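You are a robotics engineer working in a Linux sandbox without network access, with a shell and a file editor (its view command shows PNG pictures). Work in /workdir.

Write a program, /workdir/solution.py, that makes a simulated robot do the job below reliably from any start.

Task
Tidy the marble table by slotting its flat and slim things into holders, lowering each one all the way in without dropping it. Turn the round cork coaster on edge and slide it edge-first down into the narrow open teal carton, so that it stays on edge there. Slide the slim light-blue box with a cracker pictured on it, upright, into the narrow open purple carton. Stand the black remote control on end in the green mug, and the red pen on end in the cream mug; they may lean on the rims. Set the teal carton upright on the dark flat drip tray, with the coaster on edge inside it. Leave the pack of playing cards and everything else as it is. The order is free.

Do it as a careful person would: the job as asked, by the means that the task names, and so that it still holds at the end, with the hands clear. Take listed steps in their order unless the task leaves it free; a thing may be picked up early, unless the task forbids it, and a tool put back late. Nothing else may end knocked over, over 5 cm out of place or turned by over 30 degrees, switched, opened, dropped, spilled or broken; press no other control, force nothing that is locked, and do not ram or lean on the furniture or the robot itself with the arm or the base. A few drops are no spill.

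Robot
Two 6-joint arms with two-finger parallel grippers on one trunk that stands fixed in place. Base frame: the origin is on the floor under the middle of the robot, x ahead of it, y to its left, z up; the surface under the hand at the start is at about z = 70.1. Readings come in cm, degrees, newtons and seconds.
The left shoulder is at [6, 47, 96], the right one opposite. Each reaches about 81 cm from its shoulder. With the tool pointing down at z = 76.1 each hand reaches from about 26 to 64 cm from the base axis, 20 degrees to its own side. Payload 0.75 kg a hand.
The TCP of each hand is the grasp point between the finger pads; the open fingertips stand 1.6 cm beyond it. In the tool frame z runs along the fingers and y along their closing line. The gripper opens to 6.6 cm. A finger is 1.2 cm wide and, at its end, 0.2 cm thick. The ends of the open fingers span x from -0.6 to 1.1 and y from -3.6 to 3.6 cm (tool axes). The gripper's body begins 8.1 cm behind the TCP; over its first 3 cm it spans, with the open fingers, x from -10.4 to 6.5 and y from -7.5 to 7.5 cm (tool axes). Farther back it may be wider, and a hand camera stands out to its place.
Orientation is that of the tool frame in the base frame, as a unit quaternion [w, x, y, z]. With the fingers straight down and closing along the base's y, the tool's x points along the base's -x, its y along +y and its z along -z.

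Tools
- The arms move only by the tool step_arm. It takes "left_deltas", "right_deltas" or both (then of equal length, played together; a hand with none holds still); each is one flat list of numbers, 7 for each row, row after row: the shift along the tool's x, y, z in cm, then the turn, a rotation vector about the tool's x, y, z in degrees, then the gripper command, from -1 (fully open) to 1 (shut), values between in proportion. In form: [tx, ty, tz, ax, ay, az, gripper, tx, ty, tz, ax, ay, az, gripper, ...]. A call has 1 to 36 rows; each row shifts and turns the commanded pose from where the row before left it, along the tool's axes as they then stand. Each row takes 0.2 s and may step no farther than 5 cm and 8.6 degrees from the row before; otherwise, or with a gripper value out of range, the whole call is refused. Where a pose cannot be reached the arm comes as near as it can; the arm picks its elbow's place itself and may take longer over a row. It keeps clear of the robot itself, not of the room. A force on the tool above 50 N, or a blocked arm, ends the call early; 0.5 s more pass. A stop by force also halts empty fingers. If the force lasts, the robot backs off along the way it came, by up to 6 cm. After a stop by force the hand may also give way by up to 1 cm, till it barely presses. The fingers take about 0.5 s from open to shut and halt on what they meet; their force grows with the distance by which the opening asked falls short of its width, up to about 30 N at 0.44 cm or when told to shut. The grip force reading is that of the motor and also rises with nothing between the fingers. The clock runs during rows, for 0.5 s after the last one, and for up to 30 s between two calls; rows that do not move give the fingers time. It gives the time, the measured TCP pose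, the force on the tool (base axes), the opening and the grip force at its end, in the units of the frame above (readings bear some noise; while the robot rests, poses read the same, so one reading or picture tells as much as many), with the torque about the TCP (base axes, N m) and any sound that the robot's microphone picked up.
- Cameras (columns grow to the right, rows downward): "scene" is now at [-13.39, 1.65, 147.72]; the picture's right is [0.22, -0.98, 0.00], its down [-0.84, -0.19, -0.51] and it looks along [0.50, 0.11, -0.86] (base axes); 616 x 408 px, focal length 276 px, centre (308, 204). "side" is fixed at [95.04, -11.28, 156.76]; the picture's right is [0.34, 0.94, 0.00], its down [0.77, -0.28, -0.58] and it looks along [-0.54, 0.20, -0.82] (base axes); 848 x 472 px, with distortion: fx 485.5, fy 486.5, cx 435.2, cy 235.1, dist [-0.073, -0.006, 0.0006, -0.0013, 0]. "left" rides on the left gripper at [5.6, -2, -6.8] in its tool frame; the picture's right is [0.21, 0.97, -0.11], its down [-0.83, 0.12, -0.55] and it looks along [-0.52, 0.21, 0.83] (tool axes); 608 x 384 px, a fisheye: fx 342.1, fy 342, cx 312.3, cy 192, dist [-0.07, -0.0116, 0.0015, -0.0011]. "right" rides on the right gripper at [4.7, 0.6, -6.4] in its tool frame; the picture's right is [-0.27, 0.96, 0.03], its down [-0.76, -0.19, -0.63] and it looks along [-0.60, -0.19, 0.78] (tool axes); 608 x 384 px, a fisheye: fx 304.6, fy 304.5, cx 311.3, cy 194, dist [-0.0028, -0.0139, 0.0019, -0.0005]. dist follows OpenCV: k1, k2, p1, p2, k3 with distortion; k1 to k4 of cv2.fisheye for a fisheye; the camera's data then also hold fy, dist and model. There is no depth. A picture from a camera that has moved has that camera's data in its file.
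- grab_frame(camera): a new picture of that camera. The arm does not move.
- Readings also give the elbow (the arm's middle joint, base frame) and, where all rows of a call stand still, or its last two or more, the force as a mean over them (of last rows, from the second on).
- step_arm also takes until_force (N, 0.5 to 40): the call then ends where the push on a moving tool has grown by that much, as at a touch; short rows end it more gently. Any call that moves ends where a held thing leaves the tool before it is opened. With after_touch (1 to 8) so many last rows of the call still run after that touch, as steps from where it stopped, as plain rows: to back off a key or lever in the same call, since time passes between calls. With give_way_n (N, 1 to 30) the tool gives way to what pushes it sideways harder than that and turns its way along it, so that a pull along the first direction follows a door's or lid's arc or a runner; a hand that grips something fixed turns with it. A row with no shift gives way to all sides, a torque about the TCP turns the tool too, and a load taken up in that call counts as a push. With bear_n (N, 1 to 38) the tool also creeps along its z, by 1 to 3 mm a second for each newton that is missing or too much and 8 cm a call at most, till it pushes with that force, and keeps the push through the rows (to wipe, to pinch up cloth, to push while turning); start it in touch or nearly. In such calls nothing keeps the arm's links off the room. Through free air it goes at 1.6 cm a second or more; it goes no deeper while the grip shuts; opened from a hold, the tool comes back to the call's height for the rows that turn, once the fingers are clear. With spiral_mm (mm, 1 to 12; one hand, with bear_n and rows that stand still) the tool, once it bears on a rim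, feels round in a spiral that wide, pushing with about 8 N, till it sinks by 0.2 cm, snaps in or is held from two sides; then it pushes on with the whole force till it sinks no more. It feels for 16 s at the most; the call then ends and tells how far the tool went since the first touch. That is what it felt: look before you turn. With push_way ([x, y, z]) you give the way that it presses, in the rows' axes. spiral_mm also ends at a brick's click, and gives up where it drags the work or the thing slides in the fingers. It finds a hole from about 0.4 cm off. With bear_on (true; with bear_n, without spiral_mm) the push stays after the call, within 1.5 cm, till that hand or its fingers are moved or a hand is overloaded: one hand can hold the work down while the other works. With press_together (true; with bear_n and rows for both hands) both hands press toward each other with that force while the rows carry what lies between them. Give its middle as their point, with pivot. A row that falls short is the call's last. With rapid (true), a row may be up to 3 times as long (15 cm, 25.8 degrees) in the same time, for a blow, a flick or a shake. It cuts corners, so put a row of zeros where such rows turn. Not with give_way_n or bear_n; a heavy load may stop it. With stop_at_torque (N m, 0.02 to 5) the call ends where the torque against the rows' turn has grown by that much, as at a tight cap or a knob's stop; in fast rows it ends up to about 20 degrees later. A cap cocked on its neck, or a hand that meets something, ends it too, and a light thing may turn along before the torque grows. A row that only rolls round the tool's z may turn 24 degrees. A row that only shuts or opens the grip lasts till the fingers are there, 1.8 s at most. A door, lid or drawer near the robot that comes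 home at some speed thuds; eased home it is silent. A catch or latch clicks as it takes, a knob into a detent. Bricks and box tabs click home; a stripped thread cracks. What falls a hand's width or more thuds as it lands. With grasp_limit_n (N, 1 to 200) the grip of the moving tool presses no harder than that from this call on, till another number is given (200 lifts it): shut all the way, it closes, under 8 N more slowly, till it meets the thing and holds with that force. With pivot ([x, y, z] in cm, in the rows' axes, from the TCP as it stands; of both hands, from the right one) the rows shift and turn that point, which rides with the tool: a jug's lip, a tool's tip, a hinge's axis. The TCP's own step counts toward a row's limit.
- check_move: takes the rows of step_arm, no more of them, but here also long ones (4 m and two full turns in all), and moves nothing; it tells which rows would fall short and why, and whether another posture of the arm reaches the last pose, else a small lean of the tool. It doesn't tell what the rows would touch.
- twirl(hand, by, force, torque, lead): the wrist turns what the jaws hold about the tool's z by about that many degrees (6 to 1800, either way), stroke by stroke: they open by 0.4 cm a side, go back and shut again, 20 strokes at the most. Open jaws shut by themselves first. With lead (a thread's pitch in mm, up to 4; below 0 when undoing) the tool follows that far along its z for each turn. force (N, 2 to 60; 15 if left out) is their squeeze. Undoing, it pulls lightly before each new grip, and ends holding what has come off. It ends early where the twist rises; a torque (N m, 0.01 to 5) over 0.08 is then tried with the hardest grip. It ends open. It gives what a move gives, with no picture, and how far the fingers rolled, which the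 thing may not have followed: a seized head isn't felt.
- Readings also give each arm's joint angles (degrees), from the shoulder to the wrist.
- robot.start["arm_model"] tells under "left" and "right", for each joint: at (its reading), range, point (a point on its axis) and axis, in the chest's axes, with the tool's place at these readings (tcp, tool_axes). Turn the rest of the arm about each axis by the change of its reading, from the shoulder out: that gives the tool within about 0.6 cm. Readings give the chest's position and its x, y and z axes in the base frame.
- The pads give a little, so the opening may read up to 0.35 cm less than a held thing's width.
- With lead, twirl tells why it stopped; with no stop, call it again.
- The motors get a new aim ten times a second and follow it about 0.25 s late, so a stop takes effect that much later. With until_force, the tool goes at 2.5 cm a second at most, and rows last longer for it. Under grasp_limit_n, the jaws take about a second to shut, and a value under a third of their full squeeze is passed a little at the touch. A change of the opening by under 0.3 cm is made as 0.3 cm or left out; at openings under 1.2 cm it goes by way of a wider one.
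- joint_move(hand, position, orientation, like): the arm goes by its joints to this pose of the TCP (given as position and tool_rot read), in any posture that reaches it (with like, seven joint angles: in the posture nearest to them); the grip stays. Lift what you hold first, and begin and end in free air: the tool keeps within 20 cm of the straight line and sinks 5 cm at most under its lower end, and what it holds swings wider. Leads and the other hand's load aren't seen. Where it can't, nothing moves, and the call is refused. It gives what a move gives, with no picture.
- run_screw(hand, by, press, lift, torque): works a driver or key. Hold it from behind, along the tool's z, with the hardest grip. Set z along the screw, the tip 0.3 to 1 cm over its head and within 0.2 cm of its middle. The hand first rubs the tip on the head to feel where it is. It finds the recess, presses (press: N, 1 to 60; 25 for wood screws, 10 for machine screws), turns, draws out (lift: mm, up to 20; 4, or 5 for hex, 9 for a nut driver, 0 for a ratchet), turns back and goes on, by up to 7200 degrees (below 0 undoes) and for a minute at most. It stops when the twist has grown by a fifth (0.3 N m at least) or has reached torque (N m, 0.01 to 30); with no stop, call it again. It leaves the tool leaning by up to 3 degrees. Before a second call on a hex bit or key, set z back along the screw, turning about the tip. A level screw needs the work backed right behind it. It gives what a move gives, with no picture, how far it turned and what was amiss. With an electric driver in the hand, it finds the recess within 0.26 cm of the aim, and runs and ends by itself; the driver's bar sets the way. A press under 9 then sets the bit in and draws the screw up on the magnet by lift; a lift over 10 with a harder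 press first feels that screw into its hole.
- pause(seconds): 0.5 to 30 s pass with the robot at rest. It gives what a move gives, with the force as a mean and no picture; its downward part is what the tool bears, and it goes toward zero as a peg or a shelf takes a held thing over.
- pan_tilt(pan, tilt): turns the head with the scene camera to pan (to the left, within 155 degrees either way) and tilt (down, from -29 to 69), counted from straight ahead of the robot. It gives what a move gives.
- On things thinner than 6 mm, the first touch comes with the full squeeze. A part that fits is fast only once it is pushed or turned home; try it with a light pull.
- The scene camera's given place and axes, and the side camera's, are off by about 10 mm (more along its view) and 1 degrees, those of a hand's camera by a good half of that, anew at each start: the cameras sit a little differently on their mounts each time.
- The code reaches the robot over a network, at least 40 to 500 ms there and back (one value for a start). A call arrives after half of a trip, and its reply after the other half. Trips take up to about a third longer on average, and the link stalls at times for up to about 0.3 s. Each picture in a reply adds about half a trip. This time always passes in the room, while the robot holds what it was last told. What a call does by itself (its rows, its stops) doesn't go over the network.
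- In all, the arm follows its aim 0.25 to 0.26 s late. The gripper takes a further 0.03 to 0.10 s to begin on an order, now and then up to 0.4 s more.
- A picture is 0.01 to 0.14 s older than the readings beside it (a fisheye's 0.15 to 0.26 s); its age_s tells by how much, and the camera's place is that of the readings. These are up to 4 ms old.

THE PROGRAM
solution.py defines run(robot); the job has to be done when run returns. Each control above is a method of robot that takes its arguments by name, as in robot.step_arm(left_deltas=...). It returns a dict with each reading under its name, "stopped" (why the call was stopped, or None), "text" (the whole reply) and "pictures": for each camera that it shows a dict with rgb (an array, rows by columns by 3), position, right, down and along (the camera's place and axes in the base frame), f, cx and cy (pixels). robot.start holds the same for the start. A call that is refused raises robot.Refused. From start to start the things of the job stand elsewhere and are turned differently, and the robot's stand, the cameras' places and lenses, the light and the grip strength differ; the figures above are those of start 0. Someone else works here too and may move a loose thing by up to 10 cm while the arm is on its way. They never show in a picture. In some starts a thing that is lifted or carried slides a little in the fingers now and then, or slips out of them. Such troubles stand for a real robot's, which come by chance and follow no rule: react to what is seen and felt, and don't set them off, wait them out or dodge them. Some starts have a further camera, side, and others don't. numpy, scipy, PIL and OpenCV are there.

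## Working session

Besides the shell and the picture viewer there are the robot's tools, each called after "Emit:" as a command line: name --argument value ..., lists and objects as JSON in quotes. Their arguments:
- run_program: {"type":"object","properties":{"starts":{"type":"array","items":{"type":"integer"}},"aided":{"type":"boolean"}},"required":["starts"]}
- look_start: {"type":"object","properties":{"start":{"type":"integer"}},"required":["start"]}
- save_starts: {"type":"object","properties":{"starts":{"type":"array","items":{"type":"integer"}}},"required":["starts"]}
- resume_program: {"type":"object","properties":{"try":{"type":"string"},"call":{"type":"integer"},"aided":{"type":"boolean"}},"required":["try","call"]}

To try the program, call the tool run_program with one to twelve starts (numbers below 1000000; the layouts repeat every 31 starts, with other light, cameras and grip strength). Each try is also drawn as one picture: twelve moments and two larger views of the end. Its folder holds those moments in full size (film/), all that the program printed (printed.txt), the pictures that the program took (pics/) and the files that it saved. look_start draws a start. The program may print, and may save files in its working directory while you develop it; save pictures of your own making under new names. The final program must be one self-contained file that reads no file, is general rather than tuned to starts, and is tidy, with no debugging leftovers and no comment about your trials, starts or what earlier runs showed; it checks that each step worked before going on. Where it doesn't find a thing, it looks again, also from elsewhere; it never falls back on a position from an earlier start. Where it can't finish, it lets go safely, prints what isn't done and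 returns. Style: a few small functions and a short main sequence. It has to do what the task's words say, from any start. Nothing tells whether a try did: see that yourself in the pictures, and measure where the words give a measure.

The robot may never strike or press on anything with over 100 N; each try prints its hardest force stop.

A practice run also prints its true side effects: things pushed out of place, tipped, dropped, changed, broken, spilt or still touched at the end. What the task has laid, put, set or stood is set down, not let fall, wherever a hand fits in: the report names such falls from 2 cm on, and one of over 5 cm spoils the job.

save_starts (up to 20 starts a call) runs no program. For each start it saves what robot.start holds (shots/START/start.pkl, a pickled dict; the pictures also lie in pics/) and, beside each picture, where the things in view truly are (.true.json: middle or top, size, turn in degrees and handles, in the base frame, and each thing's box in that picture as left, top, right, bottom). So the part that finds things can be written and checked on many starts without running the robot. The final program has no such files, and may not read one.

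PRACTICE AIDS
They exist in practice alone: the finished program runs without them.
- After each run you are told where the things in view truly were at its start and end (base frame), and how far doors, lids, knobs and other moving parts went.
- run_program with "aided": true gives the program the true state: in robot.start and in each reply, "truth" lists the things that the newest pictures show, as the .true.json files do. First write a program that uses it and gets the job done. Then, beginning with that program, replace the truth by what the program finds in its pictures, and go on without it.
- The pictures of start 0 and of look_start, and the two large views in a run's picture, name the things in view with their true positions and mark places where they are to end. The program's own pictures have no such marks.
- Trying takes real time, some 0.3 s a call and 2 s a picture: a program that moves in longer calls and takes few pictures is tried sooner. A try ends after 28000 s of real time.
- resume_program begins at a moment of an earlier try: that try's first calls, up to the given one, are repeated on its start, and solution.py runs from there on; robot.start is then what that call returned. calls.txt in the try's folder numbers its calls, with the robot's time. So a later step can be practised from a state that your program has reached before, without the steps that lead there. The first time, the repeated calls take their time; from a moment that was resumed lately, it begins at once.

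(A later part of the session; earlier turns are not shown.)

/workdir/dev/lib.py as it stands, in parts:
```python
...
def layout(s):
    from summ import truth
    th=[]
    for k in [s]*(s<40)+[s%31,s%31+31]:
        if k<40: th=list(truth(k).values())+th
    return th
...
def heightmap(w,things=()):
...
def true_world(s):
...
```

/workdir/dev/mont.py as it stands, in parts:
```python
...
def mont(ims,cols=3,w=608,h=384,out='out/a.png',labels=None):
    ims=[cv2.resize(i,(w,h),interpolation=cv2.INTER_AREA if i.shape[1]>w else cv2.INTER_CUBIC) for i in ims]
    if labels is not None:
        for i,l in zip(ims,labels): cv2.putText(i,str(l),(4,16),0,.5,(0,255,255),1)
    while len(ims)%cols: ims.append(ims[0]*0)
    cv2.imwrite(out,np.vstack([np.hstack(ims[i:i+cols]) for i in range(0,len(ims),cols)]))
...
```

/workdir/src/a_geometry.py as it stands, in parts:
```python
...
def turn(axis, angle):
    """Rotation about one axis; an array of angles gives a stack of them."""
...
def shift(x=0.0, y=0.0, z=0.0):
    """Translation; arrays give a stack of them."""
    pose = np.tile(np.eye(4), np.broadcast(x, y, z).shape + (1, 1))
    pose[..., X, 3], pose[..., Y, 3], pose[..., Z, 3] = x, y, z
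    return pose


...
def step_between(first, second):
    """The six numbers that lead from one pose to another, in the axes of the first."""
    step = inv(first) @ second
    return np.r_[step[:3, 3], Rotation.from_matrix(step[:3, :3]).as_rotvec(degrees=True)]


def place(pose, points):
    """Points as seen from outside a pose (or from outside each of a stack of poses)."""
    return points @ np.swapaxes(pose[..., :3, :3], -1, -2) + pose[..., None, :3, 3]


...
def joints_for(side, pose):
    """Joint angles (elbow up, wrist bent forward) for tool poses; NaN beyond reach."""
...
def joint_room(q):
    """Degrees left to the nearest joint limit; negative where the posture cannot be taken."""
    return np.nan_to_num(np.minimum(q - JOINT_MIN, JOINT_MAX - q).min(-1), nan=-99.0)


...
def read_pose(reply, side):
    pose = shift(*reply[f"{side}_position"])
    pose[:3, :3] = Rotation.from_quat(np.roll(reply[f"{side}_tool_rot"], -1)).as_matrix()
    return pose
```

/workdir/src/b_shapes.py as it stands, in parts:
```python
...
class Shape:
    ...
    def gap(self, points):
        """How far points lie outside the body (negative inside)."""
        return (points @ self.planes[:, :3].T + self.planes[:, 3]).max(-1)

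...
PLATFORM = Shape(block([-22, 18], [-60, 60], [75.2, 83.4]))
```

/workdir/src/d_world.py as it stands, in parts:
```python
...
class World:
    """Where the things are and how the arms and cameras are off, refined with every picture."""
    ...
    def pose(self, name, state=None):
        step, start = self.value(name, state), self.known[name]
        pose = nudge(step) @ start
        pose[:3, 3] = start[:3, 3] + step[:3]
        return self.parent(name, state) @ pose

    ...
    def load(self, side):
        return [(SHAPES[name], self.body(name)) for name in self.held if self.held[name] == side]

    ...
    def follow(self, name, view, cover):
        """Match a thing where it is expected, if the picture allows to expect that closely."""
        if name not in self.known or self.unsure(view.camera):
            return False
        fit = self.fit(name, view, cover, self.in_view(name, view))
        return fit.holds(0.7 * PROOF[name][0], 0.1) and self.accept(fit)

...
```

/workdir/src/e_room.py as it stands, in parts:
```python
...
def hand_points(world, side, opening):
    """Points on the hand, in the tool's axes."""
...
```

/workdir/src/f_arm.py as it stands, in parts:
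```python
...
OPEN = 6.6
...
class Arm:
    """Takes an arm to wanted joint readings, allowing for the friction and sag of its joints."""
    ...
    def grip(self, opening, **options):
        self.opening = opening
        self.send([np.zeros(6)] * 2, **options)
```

```bash
cd /workdir && cat dev/build.sh dev/lib.py dev/truth.py dev/hooks.py dev/t1.py dev/p1.py dev/ov.py
```

```text
#!/bin/bash
cd /workdir; cat src/*.py "$@" > solution.py; python3 -c "import ast;ast.parse(open('solution.py').read())"; wc -l solution.py
import sys,pickle,glob,json,time; sys.path.insert(0,'/workdir/dev')
from mont import mont
for f in sorted(glob.glob('/workdir/src/*.py')): exec(compile(open(f).read(),f,'exec'))
exec(open('/workdir/dev/truth.py').read())
def layout(s):
    from summ import truth
    th=[]
    for k in [s]*(s<40)+[s%31,s%31+31]:
        if k<40: th=list(truth(k).values())+th
    return th
class Fake:
    def __init__(s,start): s.start=start; s.cur=start
    def grab_frame(s,camera): return s.cur
def load_world(path):
    d=pickle.load(open(path,'rb'));w=World(Fake(pickle.load(open('/workdir/shots/0/start.pkl','rb'))))
    w.belief.mean=d.pop('mean');w.belief.cov=d.pop('cov');w.__dict__.update(d);return w
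def heightmap(w,things=()):
    h=np.minimum(((Room(w).doubtful<0)*CELLS[...,2]).max(-1),11);im=cv2.applyColorMap((h*22).astype(np.uint8),cv2.COLORMAP_VIRIDIS);im=cv2.resize(im[::-1,::-1],None,fx=4,fy=4,interpolation=0)
    px=lambda p:(int((95-p[1])*4+2),int((89-p[0])*4+2))
    for n in w.known:
        for p in place(w.body(n),SHAPES[n].edges[0][::3]): cv2.circle(im,px(p),0,(255,255,255))
    for t in things:
        if t['name']=='embossed glass': cv2.circle(im,px(t['centre']),16,(0,0,255))
        if t['name']=='mug' and 'centre' in t: d=turn(Z,t['yaw'])[:3,0];cv2.line(im,px(t['centre']+2*d),px(t['centre']+5.9*d),(0,0,255))
    return im

def replay(d,n=None):
    st,L=pickle.load(open(d+'/log.pkl','rb'));f=Fake(st);w=World(f)
    for c,r,l in L[:n]: f.cur=r;w.reply=l;w.look(c)
    return w
def true_world(s):
    st=pickle.load(open(f'shots/{s}/start.pkl','rb'));th=layout(s);TP=true_poses(th);w=World(Fake(st))
    tops=[t['top'] for t in th if t['name']=='mug' and 'top' in t];c=[t for t in th if t['name']=='pack of cards'][0]
    z=TP['purple carton'][0][2,3]
    if 'green mug' not in TP:
        ms=tops+[np.array(t['centre'])-1.8*turn(Z,t['yaw'])[:3,0] for t in th if t['name']=='mug' and 'centre' in t]
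        ms=sorted([m for m in ms if norm(np.subtract(m,c['centre'])[:2])>4],key=lambda m:m[0]+m[1]);TP['green mug']=(shift(*ms[0][:2],z),1);TP['cream mug']=(shift(*ms[-1][:2],z),1)
    w.belief.mean[w.belief.slots['table']]=z-TABLE_HEIGHT
    for n,(P,k) in TP.items():
        P=P.copy();P[2,3]=z+(7.5 if n=='coaster' else 0);w.put(n,P,UNPLACED);w.belief.mean[w.belief.slots[n,'size']]=k-1
    w.clutter[:]=False
    for t in th:
        if 'centre' not in t or 'yaw' not in t: continue
        L=place(inv(shift(*t['centre'][:2],0)@turn(Z,t['yaw'])),CELLS.reshape(-1,3)).reshape(CELLS.shape);x,y,h=np.moveaxis(L,-1,0)
        if t['name']=='embossed glass': w.clutter|=(np.hypot(x,y)<5)&(h<11.5)
        if t['name']=='mug':
            w.clutter|=(x>2.5)&(x<6.5)&(abs(y)<1.5)&(h<9)
            if norm(np.subtract(t['centre'],c['centre'])[:2])<5: w.clutter|=(np.hypot(x+1.8,y)<4.7)&(h<11.5)
        if t['name'] in('pack of cards','crisp box'): w.clutter|=(abs(x)<t['size'][0]/2+.7)&(abs(y)<t['size'][1]/2+.7)&(h<(11.5 if 'pack' in t['name'] else 7))
    return w
np.set_printoptions(precision=2,suppress=True,linewidth=200)
def true_poses(things):
    "name -> (pose with origin at foot, scale)"
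    out={};mugs=[]
    for t in things:
        n=t['name']
        if n=='mug':
            if 'top' in t: continue
            p=np.r_[np.array(t['centre'][:2])-1.8*turn(Z,t['yaw'])[:2,0],t['foot_top_z'][0],t['yaw']]
            mugs=[m for m in mugs if norm((p-m)[:2])>5]+[p]
        M={'remote control':('remote',90,1),'pen':('pen',0,None),'coaster':('coaster',0,0),'cracker box':('cracker box',90,2),'peppermint tea box':('teal carton',0,0),'berry tea box':('purple carton',0,0),'drip tray':('tray',0,0),'pack of cards':('cards',90,1)}
        if n in M:
            k,a,i=M[n];nom={'remote':17.5,'coaster':9.6,'cracker box':12.5,'teal carton':13.45,'purple carton':13.45,'tray':24.9,'cards':9.3}
            out[k]=(shift(*t['centre'][:2],t['centre'][2]-t['size'][2]/2)@turn(Z,t['yaw']+a),1 if i is None else t['size'][i]/nom[k])
    if 'cards' in out and len(mugs)==3:
        c=out['cards'][0][:3,3];mugs.sort(key=lambda m:norm(m[:2]-c[:2]));o=sorted(mugs[1:],key=lambda m:m[0]+m[1])
        for k,m in (('green mug',o[0]),('cream mug',o[1])): out[k]=(shift(*m[:3])@turn(Z,m[3]),1)
    out.pop('cards',None)
    return out
def sc(s): return np.diag([s,s,s,1.])
def overlay(w,camera,pic,seen=(),z=1.5):
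    v=View(camera,pic);im=cv2.resize(pic['rgb'][...,::-1],None,fx=z,fy=z)
    for n in w.known:
        P=w.in_view(n,v);pts,ways,own,other,_,_=SHAPES[n].edges;sight=pts-inv(P)[:3,3]
        use=((own*sight).sum(1)<0)&(((other*sight).sum(1)>0)|((own*other).sum(1)<.5))
        q=place(P,pts[use]);q=q[q[:,2]>0]
        for u in v.project(q): cv2.circle(im,tuple(np.clip((u+.5)*z,-9,9999).astype(int).tolist()),1,(0,255,255) if n in seen else (255,0,255) if n in w.lost else (0,0,255),-1)
    return im
def align(w,TP):
    "rigid motion that takes the estimated layout onto the true one (about z)"
    N=[n for n in w.known if n in TP and n not in('tray','cards','pen') and n not in w.held]
    A=np.array([w.pose(n)[:3,3] for n in N]);B=np.array([TP[n][0][:3,3] for n in N]);k=norm(A-B,axis=1)<7;A,B=A[k],B[k]
    a,b=A-A.mean(0),B-B.mean(0);ang=np.degrees(np.arctan2((a[:,0]*b[:,1]-a[:,1]*b[:,0]).sum(),(a[:,:2]*b[:,:2]).sum()))
    return shift(*B.mean(0))@turn(Z,ang)@shift(*-A.mean(0))
def errors(w,TP):
    G=align(w,TP);o=[]
    for n in SHAPES:
        if n not in w.known: o.append(f'{n[:5]} MISSING');continue
        if n not in TP: continue
        P=G@w.pose(n);d=P[:3,3]-TP[n][0][:3,3];a=(step_between(TP[n][0],P)[5]+90)%180-90
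        o.append(f'{n[:5]} {norm(d):.1f}'+(f'/{a:.0f}' if len(SHAPES[n].headings)>1 and 'blue' not in n else '')+('!!' if norm(d)>2 else ''))
    return ' '.join(o)
def TRACE(*a): pass
import pickle,time
exec(open('/workdir/dev/truth.py').read())
LOG=[];MOVES=[];SAVE_PICS=True
class Tap:
    def __init__(s,r): s.r=r;s.last=None
    def __getattr__(s,k): return getattr(s.r,k)
    def grab_frame(s,camera): s.last=s.r.grab_frame(camera=camera);return s.last
def dump(w,name):
    d={k:v for k,v in w.__dict__.items() if k not in('robot','views','belief')};d['mean']=w.belief.mean;d['cov']=w.belief.cov
    pickle.dump(d,open(name,'wb'))
def note(*a): print(*a,file=open('notes.txt','a'))
def TRACE(w,name,view,fit):
    if fit.holds(*PROOF[name]): note('   new',name,w.middle(name),round(fit.support,2),round(fit.share,2))
_init=World.__init__
def init(w,robot): _init(w,Tap(robot));globals()['W']=w
World.__init__=init
_look=World.look
def look(w,camera):
    T0=w.tool(camera) if camera!='scene' else None
    seen=_look(w,camera);r=w.robot.last;i=len(LOG);LOG.append((camera,r,w.reply))
    cv2.imwrite(f'o{i:03d}.jpg',overlay(w,camera,r['pictures'][camera],seen))
    note(f'pic {i}',camera,w.reply['time_s'],' '.join(n[:5] for n in SHAPES if n in seen),'LOST' if w.lost else '',w.lost or '',step_between(T0,w.tool(camera)).round(1) if T0 is not None else '')
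    return seen
World.look=look
_follow=Arm.follow
def follow(a,path,**o):
    _follow(a,path,**o);m=a.joints()-a.wanted
    note('   move',a.side[0],len(path),'to',a.wanted.round(0),'miss',m.round(1),(tool_pose(a.side,a.joints())-tool_pose(a.side,a.wanted))[:3,3].round(2),'w',a.width())
Arm.follow=follow
def run(robot):
    world=World(robot);arms={s:Arm(world,s) for s in SHOULDER}
    first_look(world);survey(world,arms,15);dump(world,'world.pkl');pickle.dump((robot.start,LOG),open('log.pkl','wb'))
    print(set(SHAPES)-set(world.known),world.lost)
exec(open('/workdir/dev/lib.py').read())
for s in eval(sys.argv[1]):
    try: w=true_world(s)
    except Exception as e: print(s,'?',e);continue
    o=[];t=time.time()
    for n in JOBS:
        if n not in w.known: o.append(n[:4]+' ?');continue
        for k in range(3):
            p=make_plan(w,n);T=w.pose(n)@p.approach
            o.append(f'{n[:4]} {p.side[0].upper()} {p.cost:.1f}'+(' RELAY' if p.goal is not None else ''))
            if not np.isfinite(p.cost): break
            if p.goal is None:
                r=Room(w,n);g,c=goals_for(w,r,n);w.put(n,g[np.argmin(c+setting_cost(r,n,p.side,g@p.hold))],UNPLACED);break
            w.put(n,p.goal,UNPLACED)
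    print(s,' | '.join(o),f'{time.time()-t:.0f}s',flush=True)
import sys,glob,cv2
sys.path.insert(0,'/workdir/dev')
from mont import mont
F=sorted(glob.glob(sys.argv[1]+'/o*.jpg'));idx=list(eval(sys.argv[2])) if len(sys.argv)>2 else range(len(F))
cols=int(sys.argv[3]) if len(sys.argv)>3 else 4
w=min(900,1560//cols);mont([cv2.imread(F[i]) for i in idx if i<len(F)],cols,w,int(w*.63),labels=idx)
```

View /workdir/start0/pics/000_side.png

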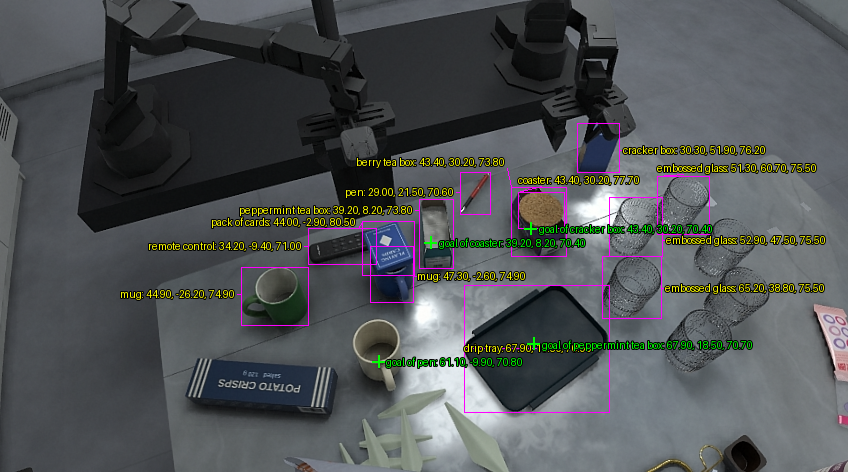

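```bash
cd /workdir && export OMP_NUM_THREADS=1 && time python3 dev/p1.py "range(31)"; cat dev/mont.py dev/summ.py; ls runs shots | head -80
```

```text
0 teal L 1.0 | coas L 0.4 | crac L 0.0 | remo R 0.2 | pen L 2.6 RELAY | pen R 0.1 3s
1 teal L 0.9 | coas L 0.2 | crac L 0.0 | remo R 0.8 | pen R 0.4 2s
2 teal L 1.3 | coas L 0.3 | crac L 0.0 | remo R 2.4 | pen L 1.9 2s
3 teal L 1.1 | coas L 0.3 | crac L 0.0 | remo R 0.9 | pen R 0.0 2s
4 teal L 0.5 | coas L 0.2 | crac L 0.0 | remo L 0.8 | pen L 2.5 2s
5 teal L 0.3 | coas L 0.1 | crac L 0.0 | remo L 0.3 | pen L 3.4 RELAY | pen L 0.0 3s
6 teal L 0.3 | coas L 0.1 | crac L 0.0 | remo R 1.4 | pen L 23.9 3s
7 teal L 0.9 | coas L 0.2 | crac L 0.0 | remo R 1.2 | pen L 1.9 2s
8 teal L 0.4 | coas L 0.4 | crac L 0.6 | remo L inf | pen L 0.9 3s
9 teal L 0.8 | coas L 0.5 | crac L 0.0 | remo R 1.1 | pen R 0.3 2s
10 teal L 0.4 | coas L 0.4 | crac L 0.0 | remo R 0.2 | pen R 1.4 2s
11 teal L 0.7 | coas L 0.4 | crac L 0.0 | remo L inf | pen L 1.2 2s
12 teal L 2.1 | coas L 0.8 | crac L 0.0 | remo R 1.2 | pen L inf 2s
13 teal R 1.1 | coas R 0.1 | crac R 0.1 | remo R 1.4 | pen R 19.8 RELAY | pen R 0.0 3s
14 teal L 0.6 | coas L 0.1 | crac L 0.0 | remo R 2.7 | pen R 1.2 2s
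15 teal L 0.4 | coas L 0.2 | crac L 0.0 | remo R 0.3 | pen L 1.0 2s
16 teal L 1.9 | coas L 0.2 | crac L 0.0 | remo R 0.3 | pen R 0.8 2s
17 teal L 0.4 | coas L 0.2 | crac L 0.0 | remo R 0.3 | pen R 0.0 2s
18 teal L 1.4 | coas L 0.4 | crac L 0.0 | remo R 1.8 | pen L 1.1 2s
19 teal L 0.7 | coas L 0.4 | crac L 0.0 | remo R 1.1 | pen L 2.5 2s
20 teal L 1.3 | coas L 0.4 | crac L 0.0 | remo R 0.2 | pen R 0.4 2s
21 teal L 0.6 | coas L 0.5 | crac L 0.0 | remo R 0.4 | pen R 1.0 3s
22 teal L 1.8 | coas L 0.6 | crac L 0.0 | remo R 0.8 | pen R 0.5 2s
23 teal L 1.0 | coas L 0.2 | crac L 0.0 | remo L 17.0 RELAY | remo R 0.4 | pen L 1.4 3s
24 teal L 1.2 | coas L 0.5 | crac L 0.0 | remo R 3.3 | pen R 10.7 3s
25 teal L 1.7 | coas L 0.5 | crac L 0.0 | remo R 0.3 | pen R 0.3 3s
26 teal R 1.2 | coas R 0.1 | crac L 2.5 RELAY | crac R 0.0 | remo R 0.2 | pen R 0.0 3s
27 teal L 2.1 | coas L 0.4 | crac L 0.0 | remo R 0.3 | pen R 0.5 3s
28 teal L 2.3 | coas L 0.5 | crac L 0.0 | remo R 0.4 | pen R 0.0 3s
29 teal L 0.8 | coas L 0.5 | crac L 0.0 | remo R 0.6 | pen R 0.7 3s
30 teal R 2.0 | coas R 0.1 | crac L 0.0 | remo R 1.0 | pen R 0.3 3s
import sys,pickle,cv2,numpy as np
def mont(ims,cols=3,w=608,h=384,out='out/a.png',labels=None):
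    ims=[cv2.resize(i,(w,h),interpolation=cv2.INTER_AREA if i.shape[1]>w else cv2.INTER_CUBIC) for i in ims]
    if labels is not None:
        for i,l in zip(ims,labels): cv2.putText(i,str(l),(4,16),0,.5,(0,255,255),1)
    while len(ims)%cols: ims.append(ims[0]*0)
    cv2.imwrite(out,np.vstack([np.hstack(ims[i:i+cols]) for i in range(0,len(ims),cols)]))
if __name__=='__main__':
    L=pickle.load(open(sys.argv[1]+'/log.pkl','rb'))
    idx=eval(sys.argv[2]) if len(sys.argv)>2 else range(len(L))
    cols=int(sys.argv[3]) if len(sys.argv)>3 else 3
    mont([L[i][1]['pictures'][L[i][0]]['rgb'][...,::-1].copy() for i in idx],cols,labels=idx)
import pickle,json,glob,sys
def truth(s):
    T={}
    for f in glob.glob(f'shots/{s}/pics/*.true.json'):
        for t in json.load(open(f))['things']:
            T[(t['name'],tuple(t.get('centre',t.get('top',[0]))))]=t
    return T
if __name__=='__main__':
  names=set()
  for s in range(40): names|={k[0] for k in truth(s)}
  print(names)
  for n in ['berry tea box','peppermint tea box','cracker box','drip tray','pen','remote control']:
    print(n)
    for s in range(33):
        for k,t in truth(s).items():
            if k[0]==n: print('  ',s,t['centre'],t['size'],t['yaw'],t['tilt'] or '',end=';')
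    print()
runs:
003_start0
004_start0
005_start0
006_start0
006_start1
006_start22
006_start8
007_start0
007_start13
008_start13
008_start6

shots:
0
1
10
11
12
13
14
15
16
17
18
19
2
20
21
22
23
24
25
26
27
28
29
3
30
31
32
33
34
35
36
37
38
39
4
5
6
7
8
9
real	1m27.455s
user	1m25.201s
sys	0m2.227s
```

```bash
cd /workdir && export OMP_NUM_THREADS=1 && cat > dev/p2.py <<'E'
exec(open('/workdir/dev/lib.py').read())
ims=[]
for s,n in [(8,'remote'),(11,'remote'),(23,'remote'),(24,'remote'),(6,'pen'),(12,'pen'),(13,'pen'),(24,'pen')]:
    w=true_world(s);P=w.pose(n)
    print(s,n,P[:3,3],np.degrees(np.arctan2(P[1,0],P[0,0])).round())
    st=pickle.load(open(f'shots/{s}/start.pkl','rb'))
    im=heightmap(w,layout(s));cv2.line(im,(0,(89-18)*4+2),(800,(89-18)*4+2),(255,255,255))
    ims.append(im[40:340,100:660])
    if 'side' in st['pictures']: ims.append(st['pictures']['side']['rgb'][...,::-1].copy())
    else: ims.append(st['pictures']['scene']['rgb'][...,::-1].copy())
mont(ims,4,480,270,labels=[8,8,11,11,23,23,24,24,6,6,12,12,13,13,24,24])
E
python3 dev/p2.py
```

```text
8 remote [ 22.7 -15.4  71.2] -89.0
11 remote [22.4  -3.9  70.75] -88.0
23 remote [ 22.8 -10.   70.7] 83.0
24 remote [24.8 -5.6 71.4] -96.0
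6 pen [24.2  25.9  71.35] -59.0
12 pen [24.3 -2.3 70.4] 97.0
13 pen [ 26.5 -34.9  71.1] -10.0
24 pen [39.4  3.5 71.4] 2.0
```

View /workdir/out/a.png

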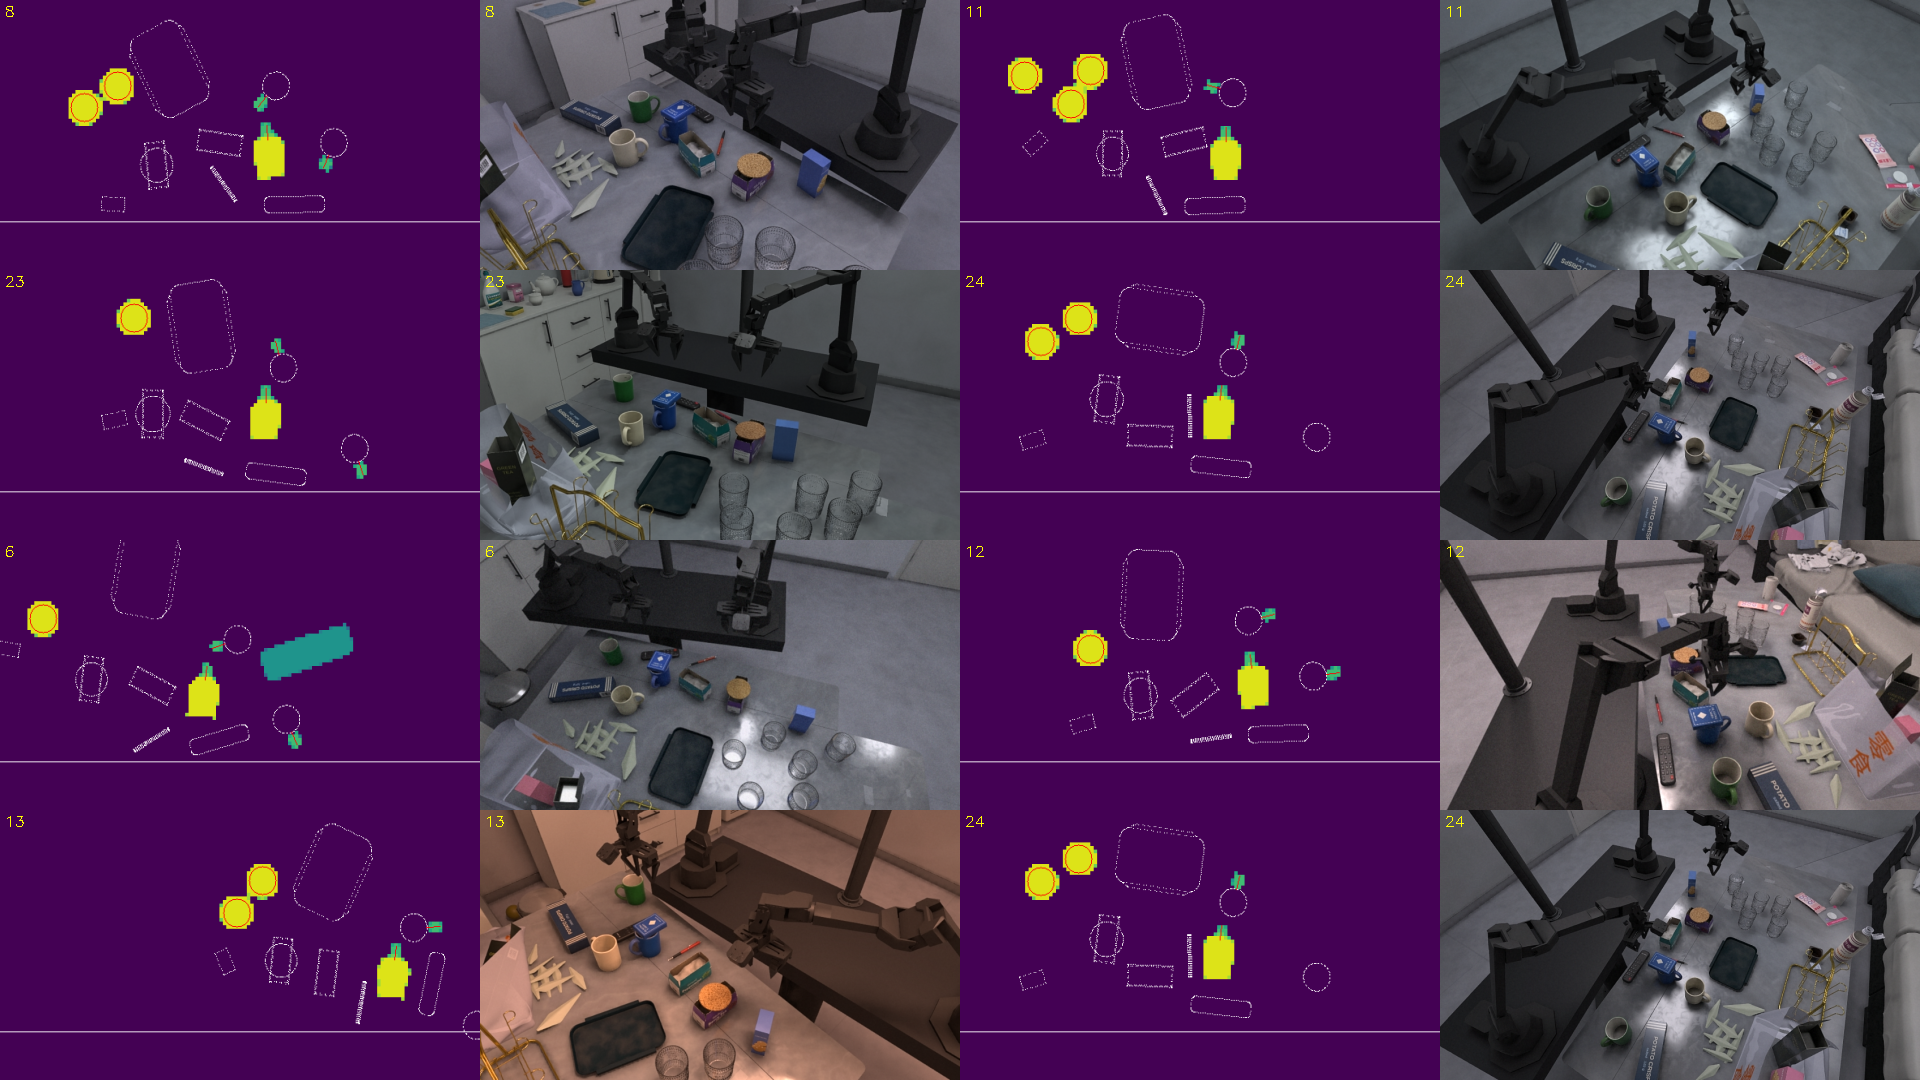

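```bash
cd /workdir && cat > dev/t2.py <<'E'
def run(robot):
    world=World(robot);side='right';start=read_pose(robot.start,side)
    def ok(T):
        A=shift(8,0,15)@T
        rows=[*step_between(start,A),-1,*step_between(A,shift(8)@T),-1,*step_between(shift(8)@T,T),-1]
        r=robot.check_move(right_deltas=[float(v) for v in rows]);return r
    P=hand_points(world,side,6.6)
    first=True
    for spin,tilt,pitch in [(90,0,0),(90,20,0),(90,0,40),(90,0,-40),(-90,0,40),(0,0,0),(0,20,0),(180,0,0),(180,20,0),(180,35,0),(45,0,0),(135,0,0),(65,0,0),(115,0,0),(115,15,30)]:
        R=turn(Y,tilt)@turn(X,pitch)@turn(Z,spin)@FROM_ABOVE
        lo,hi=12,34
        for _ in range(7):
            x=(lo+hi)/2;T=shift(x,-10,71)@R;r=ok(T);v=r['right hand would fall short']
            if v and 'no' not in str(v)[:4]: lo=x;last=r['text']
            else: hi=x;good=r['text']
        T=shift(hi,-10,71)@R;g=PLATFORM.gap(place(T,P))
        print(spin,tilt,pitch,'x',round(hi,1),'gap',g.min().round(1),P[g.argmin()].round(1),joint_room(joints_for(side,T)).round())
        if first: print(last,good);first=False
E
dev/build.sh dev/t2.py
```

```text
1241 solution.py
```

Emit:
run_program --starts '[8]' --aided true

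```text
start 8: the program crashed; ended at 0 s after 2 calls; force stops 0; side effects: none; picture: runs/009_start8/film.png
truly, at the start (base frame, cm): remote control middle [22.7, -15.4, 72.1], turned -179.0 degrees; mug top [39.9, -26.9, 71.9], turned 157.0 degrees; pen middle [28.0, 5.0, 71.7], turned -143.0 degrees; mug top [55.6, -10.0, 71.9], turned 138.0 degrees; coaster middle [33.6, 24.8, 78.9], turned -84.0 degrees; tea carton top [39.8, 6.4, 71.5], turned 82.0 degrees; cracker box middle [22.8, 37.5, 77.4], turned 177.0 degrees; tea carton top [33.6, 24.8, 71.5], turned 6.0 degrees; peppermint tea box middle [39.8, 6.4, 74.9], turned 82.0 degrees; drip tray middle [60.3, 21.0, 72.0], turned 27.0 degrees; pack of cards middle [35.5, -8.2, 81.6], turned -84.0 degrees; mug middle [38.7, -7.9, 76.0], turned 6.0 degrees; berry tea box middle [33.6, 24.8, 74.9], turned 6.0 degrees; mug middle [38.2, -26.2, 76.0], turned 157.0 degrees; embossed glass middle [55.6, 36.2, 76.5], turned 56.0 degrees; mug middle [54.3, -8.8, 76.0], turned 138.0 degrees
truly, at the end (base frame, cm): remote control middle [22.7, -15.4, 72.1], turned -179.0 degrees; mug top [39.9, -26.9, 71.9], turned 157.0 degrees; pen middle [28.0, 5.0, 71.7], turned -143.0 degrees; mug top [55.6, -10.0, 71.9], turned 138.0 degrees; coaster middle [33.6, 24.8, 78.9], turned -84.0 degrees; tea carton top [39.8, 6.4, 71.5], turned 82.0 degrees; cracker box middle [22.8, 37.5, 77.4], turned 177.0 degrees; tea carton top [33.6, 24.8, 71.5], turned 6.0 degrees; peppermint tea box middle [39.8, 6.4, 74.9], turned 82.0 degrees; drip tray middle [60.3, 21.0, 72.0], turned 27.0 degrees; pack of cards middle [35.5, -8.2, 81.6], turned -84.0 degrees; mug middle [38.7, -7.9, 76.0], turned 6.0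 degrees; berry tea box middle [33.6, 24.8, 74.9], turned 6.0 degrees; mug middle [38.2, -26.2, 76.0], turned 157.0 degrees; embossed glass middle [55.6, 36.2, 76.5], turned 56.0 degrees; mug middle [54.3, -8.8, 76.0], turned 138.0 degrees
Traceback (most recent call last):
  File "solution.py", line 1236, in run
    x=(lo+hi)/2;T=shift(x,-10,71)@R;r=ok(T);v=r['right hand would fall short']
                                              ~^^^^^^^^^^^^^^^^^^^^^^^^^^^^^^^
KeyError: 'right hand would fall short'
```

```bash
cd /workdir && sed -i "s/v=r\['right hand would fall short'\]/v=r.get('right hand would fall short')/; s/if v and 'no' not in str(v)\[:4\]/if v/" dev/t2.py && dev/build.sh dev/t2.py
```

```text
1241 solution.py
```

Emit:
run_program --starts '[8]' --aided true

```text
start 8: the program ran to its end; ended at 14 s after 105 calls; force stops 0; side effects: none; picture: runs/010_start8/film.png
truly, at the start (base frame, cm): remote control middle [22.7, -15.4, 72.1], turned -179.0 degrees; mug top [39.9, -26.9, 71.9], turned 157.0 degrees; pen middle [28.0, 5.0, 71.7], turned -143.0 degrees; mug top [55.6, -10.0, 71.9], turned 138.0 degrees; coaster middle [33.6, 24.8, 78.9], turned -84.0 degrees; tea carton top [39.8, 6.4, 71.5], turned 82.0 degrees; cracker box middle [22.8, 37.5, 77.4], turned 177.0 degrees; tea carton top [33.6, 24.8, 71.5], turned 6.0 degrees; peppermint tea box middle [39.8, 6.4, 74.9], turned 82.0 degrees; drip tray middle [60.3, 21.0, 72.0], turned 27.0 degrees; pack of cards middle [35.5, -8.2, 81.6], turned -84.0 degrees; mug middle [38.7, -7.9, 76.0], turned 6.0 degrees; berry tea box middle [33.6, 24.8, 74.9], turned 6.0 degrees; mug middle [38.2, -26.2, 76.0], turned 157.0 degrees; embossed glass middle [55.6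, 36.2, 76.5], turned 56.0 degrees; mug middle [54.3, -8.8, 76.0], turned 138.0 degrees
truly, at the end (base frame, cm): remote control middle [22.7, -15.4, 72.1], turned -179.0 degrees; mug top [39.9, -26.9, 71.9], turned 157.0 degrees; pen middle [28.0, 5.0, 71.7], turned -143.0 degrees; mug top [55.6, -10.0, 71.9], turned 138.0 degrees; coaster middle [33.6, 24.8, 78.9], turned -84.0 degrees; tea carton top [39.8, 6.4, 71.5], turned 82.0 degrees; cracker box middle [22.8, 37.5, 77.4], turned 177.0 degrees; tea carton top [33.6, 24.8, 71.5], turned 6.0 degrees; peppermint tea box middle [39.8, 6.4, 74.9], turned 82.0 degrees; drip tray middle [60.3, 21.0, 72.0], turned 27.0 degrees; pack of cards middle [35.5, -8.2, 81.6], turned -84.0 degrees; mug middle [38.7, -7.9, 76.0], turned 6.0 degrees; berry tea box middle [33.6, 24.8, 74.9], turned 6.0 degrees; mug middle [38.2, -26.2, 76.0], turned 157.0 degrees; embossed glass middle [55.6, 36.2, 76.5], turned 56.0 degrees; mug middle [54.3, -8.8, 76.0], turned 138.0 degrees
90 0 0 x 24.9 gap -0.6 [-3.2  7.5 -7.3] 30.0
right hand would fall short: row 3 (row 3: the arm would meet the robot's body; short by 0.4 cm and 0.0 degrees; no clear posture reaches the last pose from here; it does with the tool turned by [-11.0, 11.0, 0.0] degrees about the base axes) every row is in reach
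90 20 0 x 21.1 gap -0.9 [-3.2  7.5 -7.3] 26.0
90 0 40 x 24.7 gap -0.8 [-3.2  7.5 -7.3] 8.0
90 0 -40 x 34 gap 8.5 [-3.2  7.5 -7.3] -6.0
-90 0 40 x 24.7 gap -0.8 [-3.2 -7.5 -9.7] 23.0
0 0 0 x 23.5 gap -1.9 [ 7.7  0.5 -7.5] 29.0
0 20 0 x 19.9 gap -1.5 [ 7.2  2.6 -7.4] 27.0
180 0 0 x 28.3 gap -0.5 [-10.6  -2.4  -9. ] 29.0
180 20 0 x 34 gap 9.4 [-10.6  -2.4  -9. ] 16.0
180 35 0 x 34 gap 13.2 [-10.6  -2.4  -9. ] 6.0
45 0 0 x 23.7 gap -1.7 [ 3.2  7.5 -7.3] 30.0
135 0 0 x 26.3 gap -1.1 [-10.6   2.4  -9. ] 30.0
65 0 0 x 24.7 gap -1.3 [ 3.2  7.5 -7.3] 30.0
115 0 0 x 25.1 gap -1.2 [-3.2  7.5 -7.3] 30.0
115 15 30 x 22.8 gap -1.2 [-3.2  7.5 -7.3] 22.0
```

```bash
cd /workdir && cat > dev/t2.py <<'E'
def run(robot):
    world=World(robot);side='right';arm=Arm(world,side)
    arm.follow([joints_for(side,shift(30,-15,96)@turn(Y,180))])
    def ok(T):
        start=arm.aim
        A=start.copy();A[:3,:3]=T[:3,:3];B=T.copy();B[0,3]=30
        rows=[*step_between(start,A),g,*step_between(A,B),g,*step_between(B,T),g]
        r=robot.check_move(right_deltas=[float(v) for v in rows]);return r.get('right hand would fall short')
    for g,ks in ((-1,(7,8.5,10,12.4)),(1,(12.4,))):
      arm.grip(OPEN if g<0 else 0)
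      for k in ks:
        o=[]
        for spin in (0,22,45,67,90,112,135,157,180):
            R=turn(Z,spin)@turn(Y,180)
            lo,hi=18,30
            for _ in range(6):
                x=(lo+hi)/2;v=ok(shift(x,-15,83.4-k)@R)
                if v: lo=x
                else: hi=x
            o.append(round(hi-18+.2,1))
        print(g,k,o)
E
dev/build.sh dev/t2.py
```

```text
1244 solution.py
```

Emit:
run_program --starts '[8]' --aided true

```text
start 8: the program ran to its end; ended at 40 s after 274 calls; force stops 0; side effects: none; picture: runs/011_start8/film.png
truly, at the start (base frame, cm): remote control middle [22.7, -15.4, 72.1], turned -179.0 degrees; mug top [39.9, -26.9, 71.9], turned 157.0 degrees; pen middle [28.0, 5.0, 71.7], turned -143.0 degrees; mug top [55.6, -10.0, 71.9], turned 138.0 degrees; coaster middle [33.6, 24.8, 78.9], turned -84.0 degrees; tea carton top [39.8, 6.4, 71.5], turned 82.0 degrees; cracker box middle [22.8, 37.5, 77.4], turned 177.0 degrees; tea carton top [33.6, 24.8, 71.5], turned 6.0 degrees; peppermint tea box middle [39.8, 6.4, 74.9], turned 82.0 degrees; drip tray middle [60.3, 21.0, 72.0], turned 27.0 degrees; pack of cards middle [35.5, -8.2, 81.6], turned -84.0 degrees; mug middle [38.7, -7.9, 76.0], turned 6.0 degrees; berry tea box middle [33.6, 24.8, 74.9], turned 6.0 degrees; mug middle [38.2, -26.2, 76.0], turned 157.0 degrees; embossed glass middle [55.6, 36.2, 76.5], turned 56.0 degrees; mug middle [54.3, -8.8, 76.0], turned 138.0 degrees
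truly, at the end (base frame, cm): remote control middle [22.7, -15.4, 72.1], turned -179.0 degrees; mug top [39.9, -26.9, 71.9], turned 157.0 degrees; pen middle [28.0, 5.0, 71.7], turned -143.0 degrees; mug top [55.6, -10.0, 71.9], turned 138.0 degrees; coaster middle [33.6, 24.8, 78.9], turned -84.0 degrees; tea carton top [39.8, 6.4, 71.5], turned 82.0 degrees; cracker box middle [22.8, 37.5, 77.4], turned 177.0 degrees; tea carton top [33.6, 24.8, 71.5], turned 6.0 degrees; peppermint tea box middle [39.8, 6.4, 74.9], turned 82.0 degrees; drip tray middle [60.3, 21.0, 72.0], turned 27.0 degrees; pack of cards middle [35.5, -8.2, 81.6], turned -84.0 degrees; mug middle [38.7, -7.9, 76.0], turned 6.0 degrees; berry tea box middle [33.6, 24.8, 74.9], turned 6.0 degrees; mug middle [38.2, -26.2, 76.0], turned 157.0 degrees; embossed glass middle [55.6, 36.2, 76.5], turned 56.0 degrees; embossed glass middle [49.7, 45.8, 76.5], turned -12.0 degrees
-1 7 [5.5, 5.5, 6.0, 6.4, 5.6, 6.4, 5.8, 4.7, 2.5]
-1 8.5 [6.4, 6.4, 6.2, 7.5, 7.3, 7.5, 6.4, 4.7, 3.6]
-1 10 [6.4, 6.4, 6.2, 7.5, 7.3, 7.7, 8.6, 10.1, 10.3]
-1 12.4 [6.4, 6.4, 6.4, 7.3, 7.3, 7.7, 9.2, 10.9, 11.1]
1 12.4 [6.4, 6.4, 6.4, 7.3, 7.3, 7.7, 9.2, 10.9, 11.1]
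```

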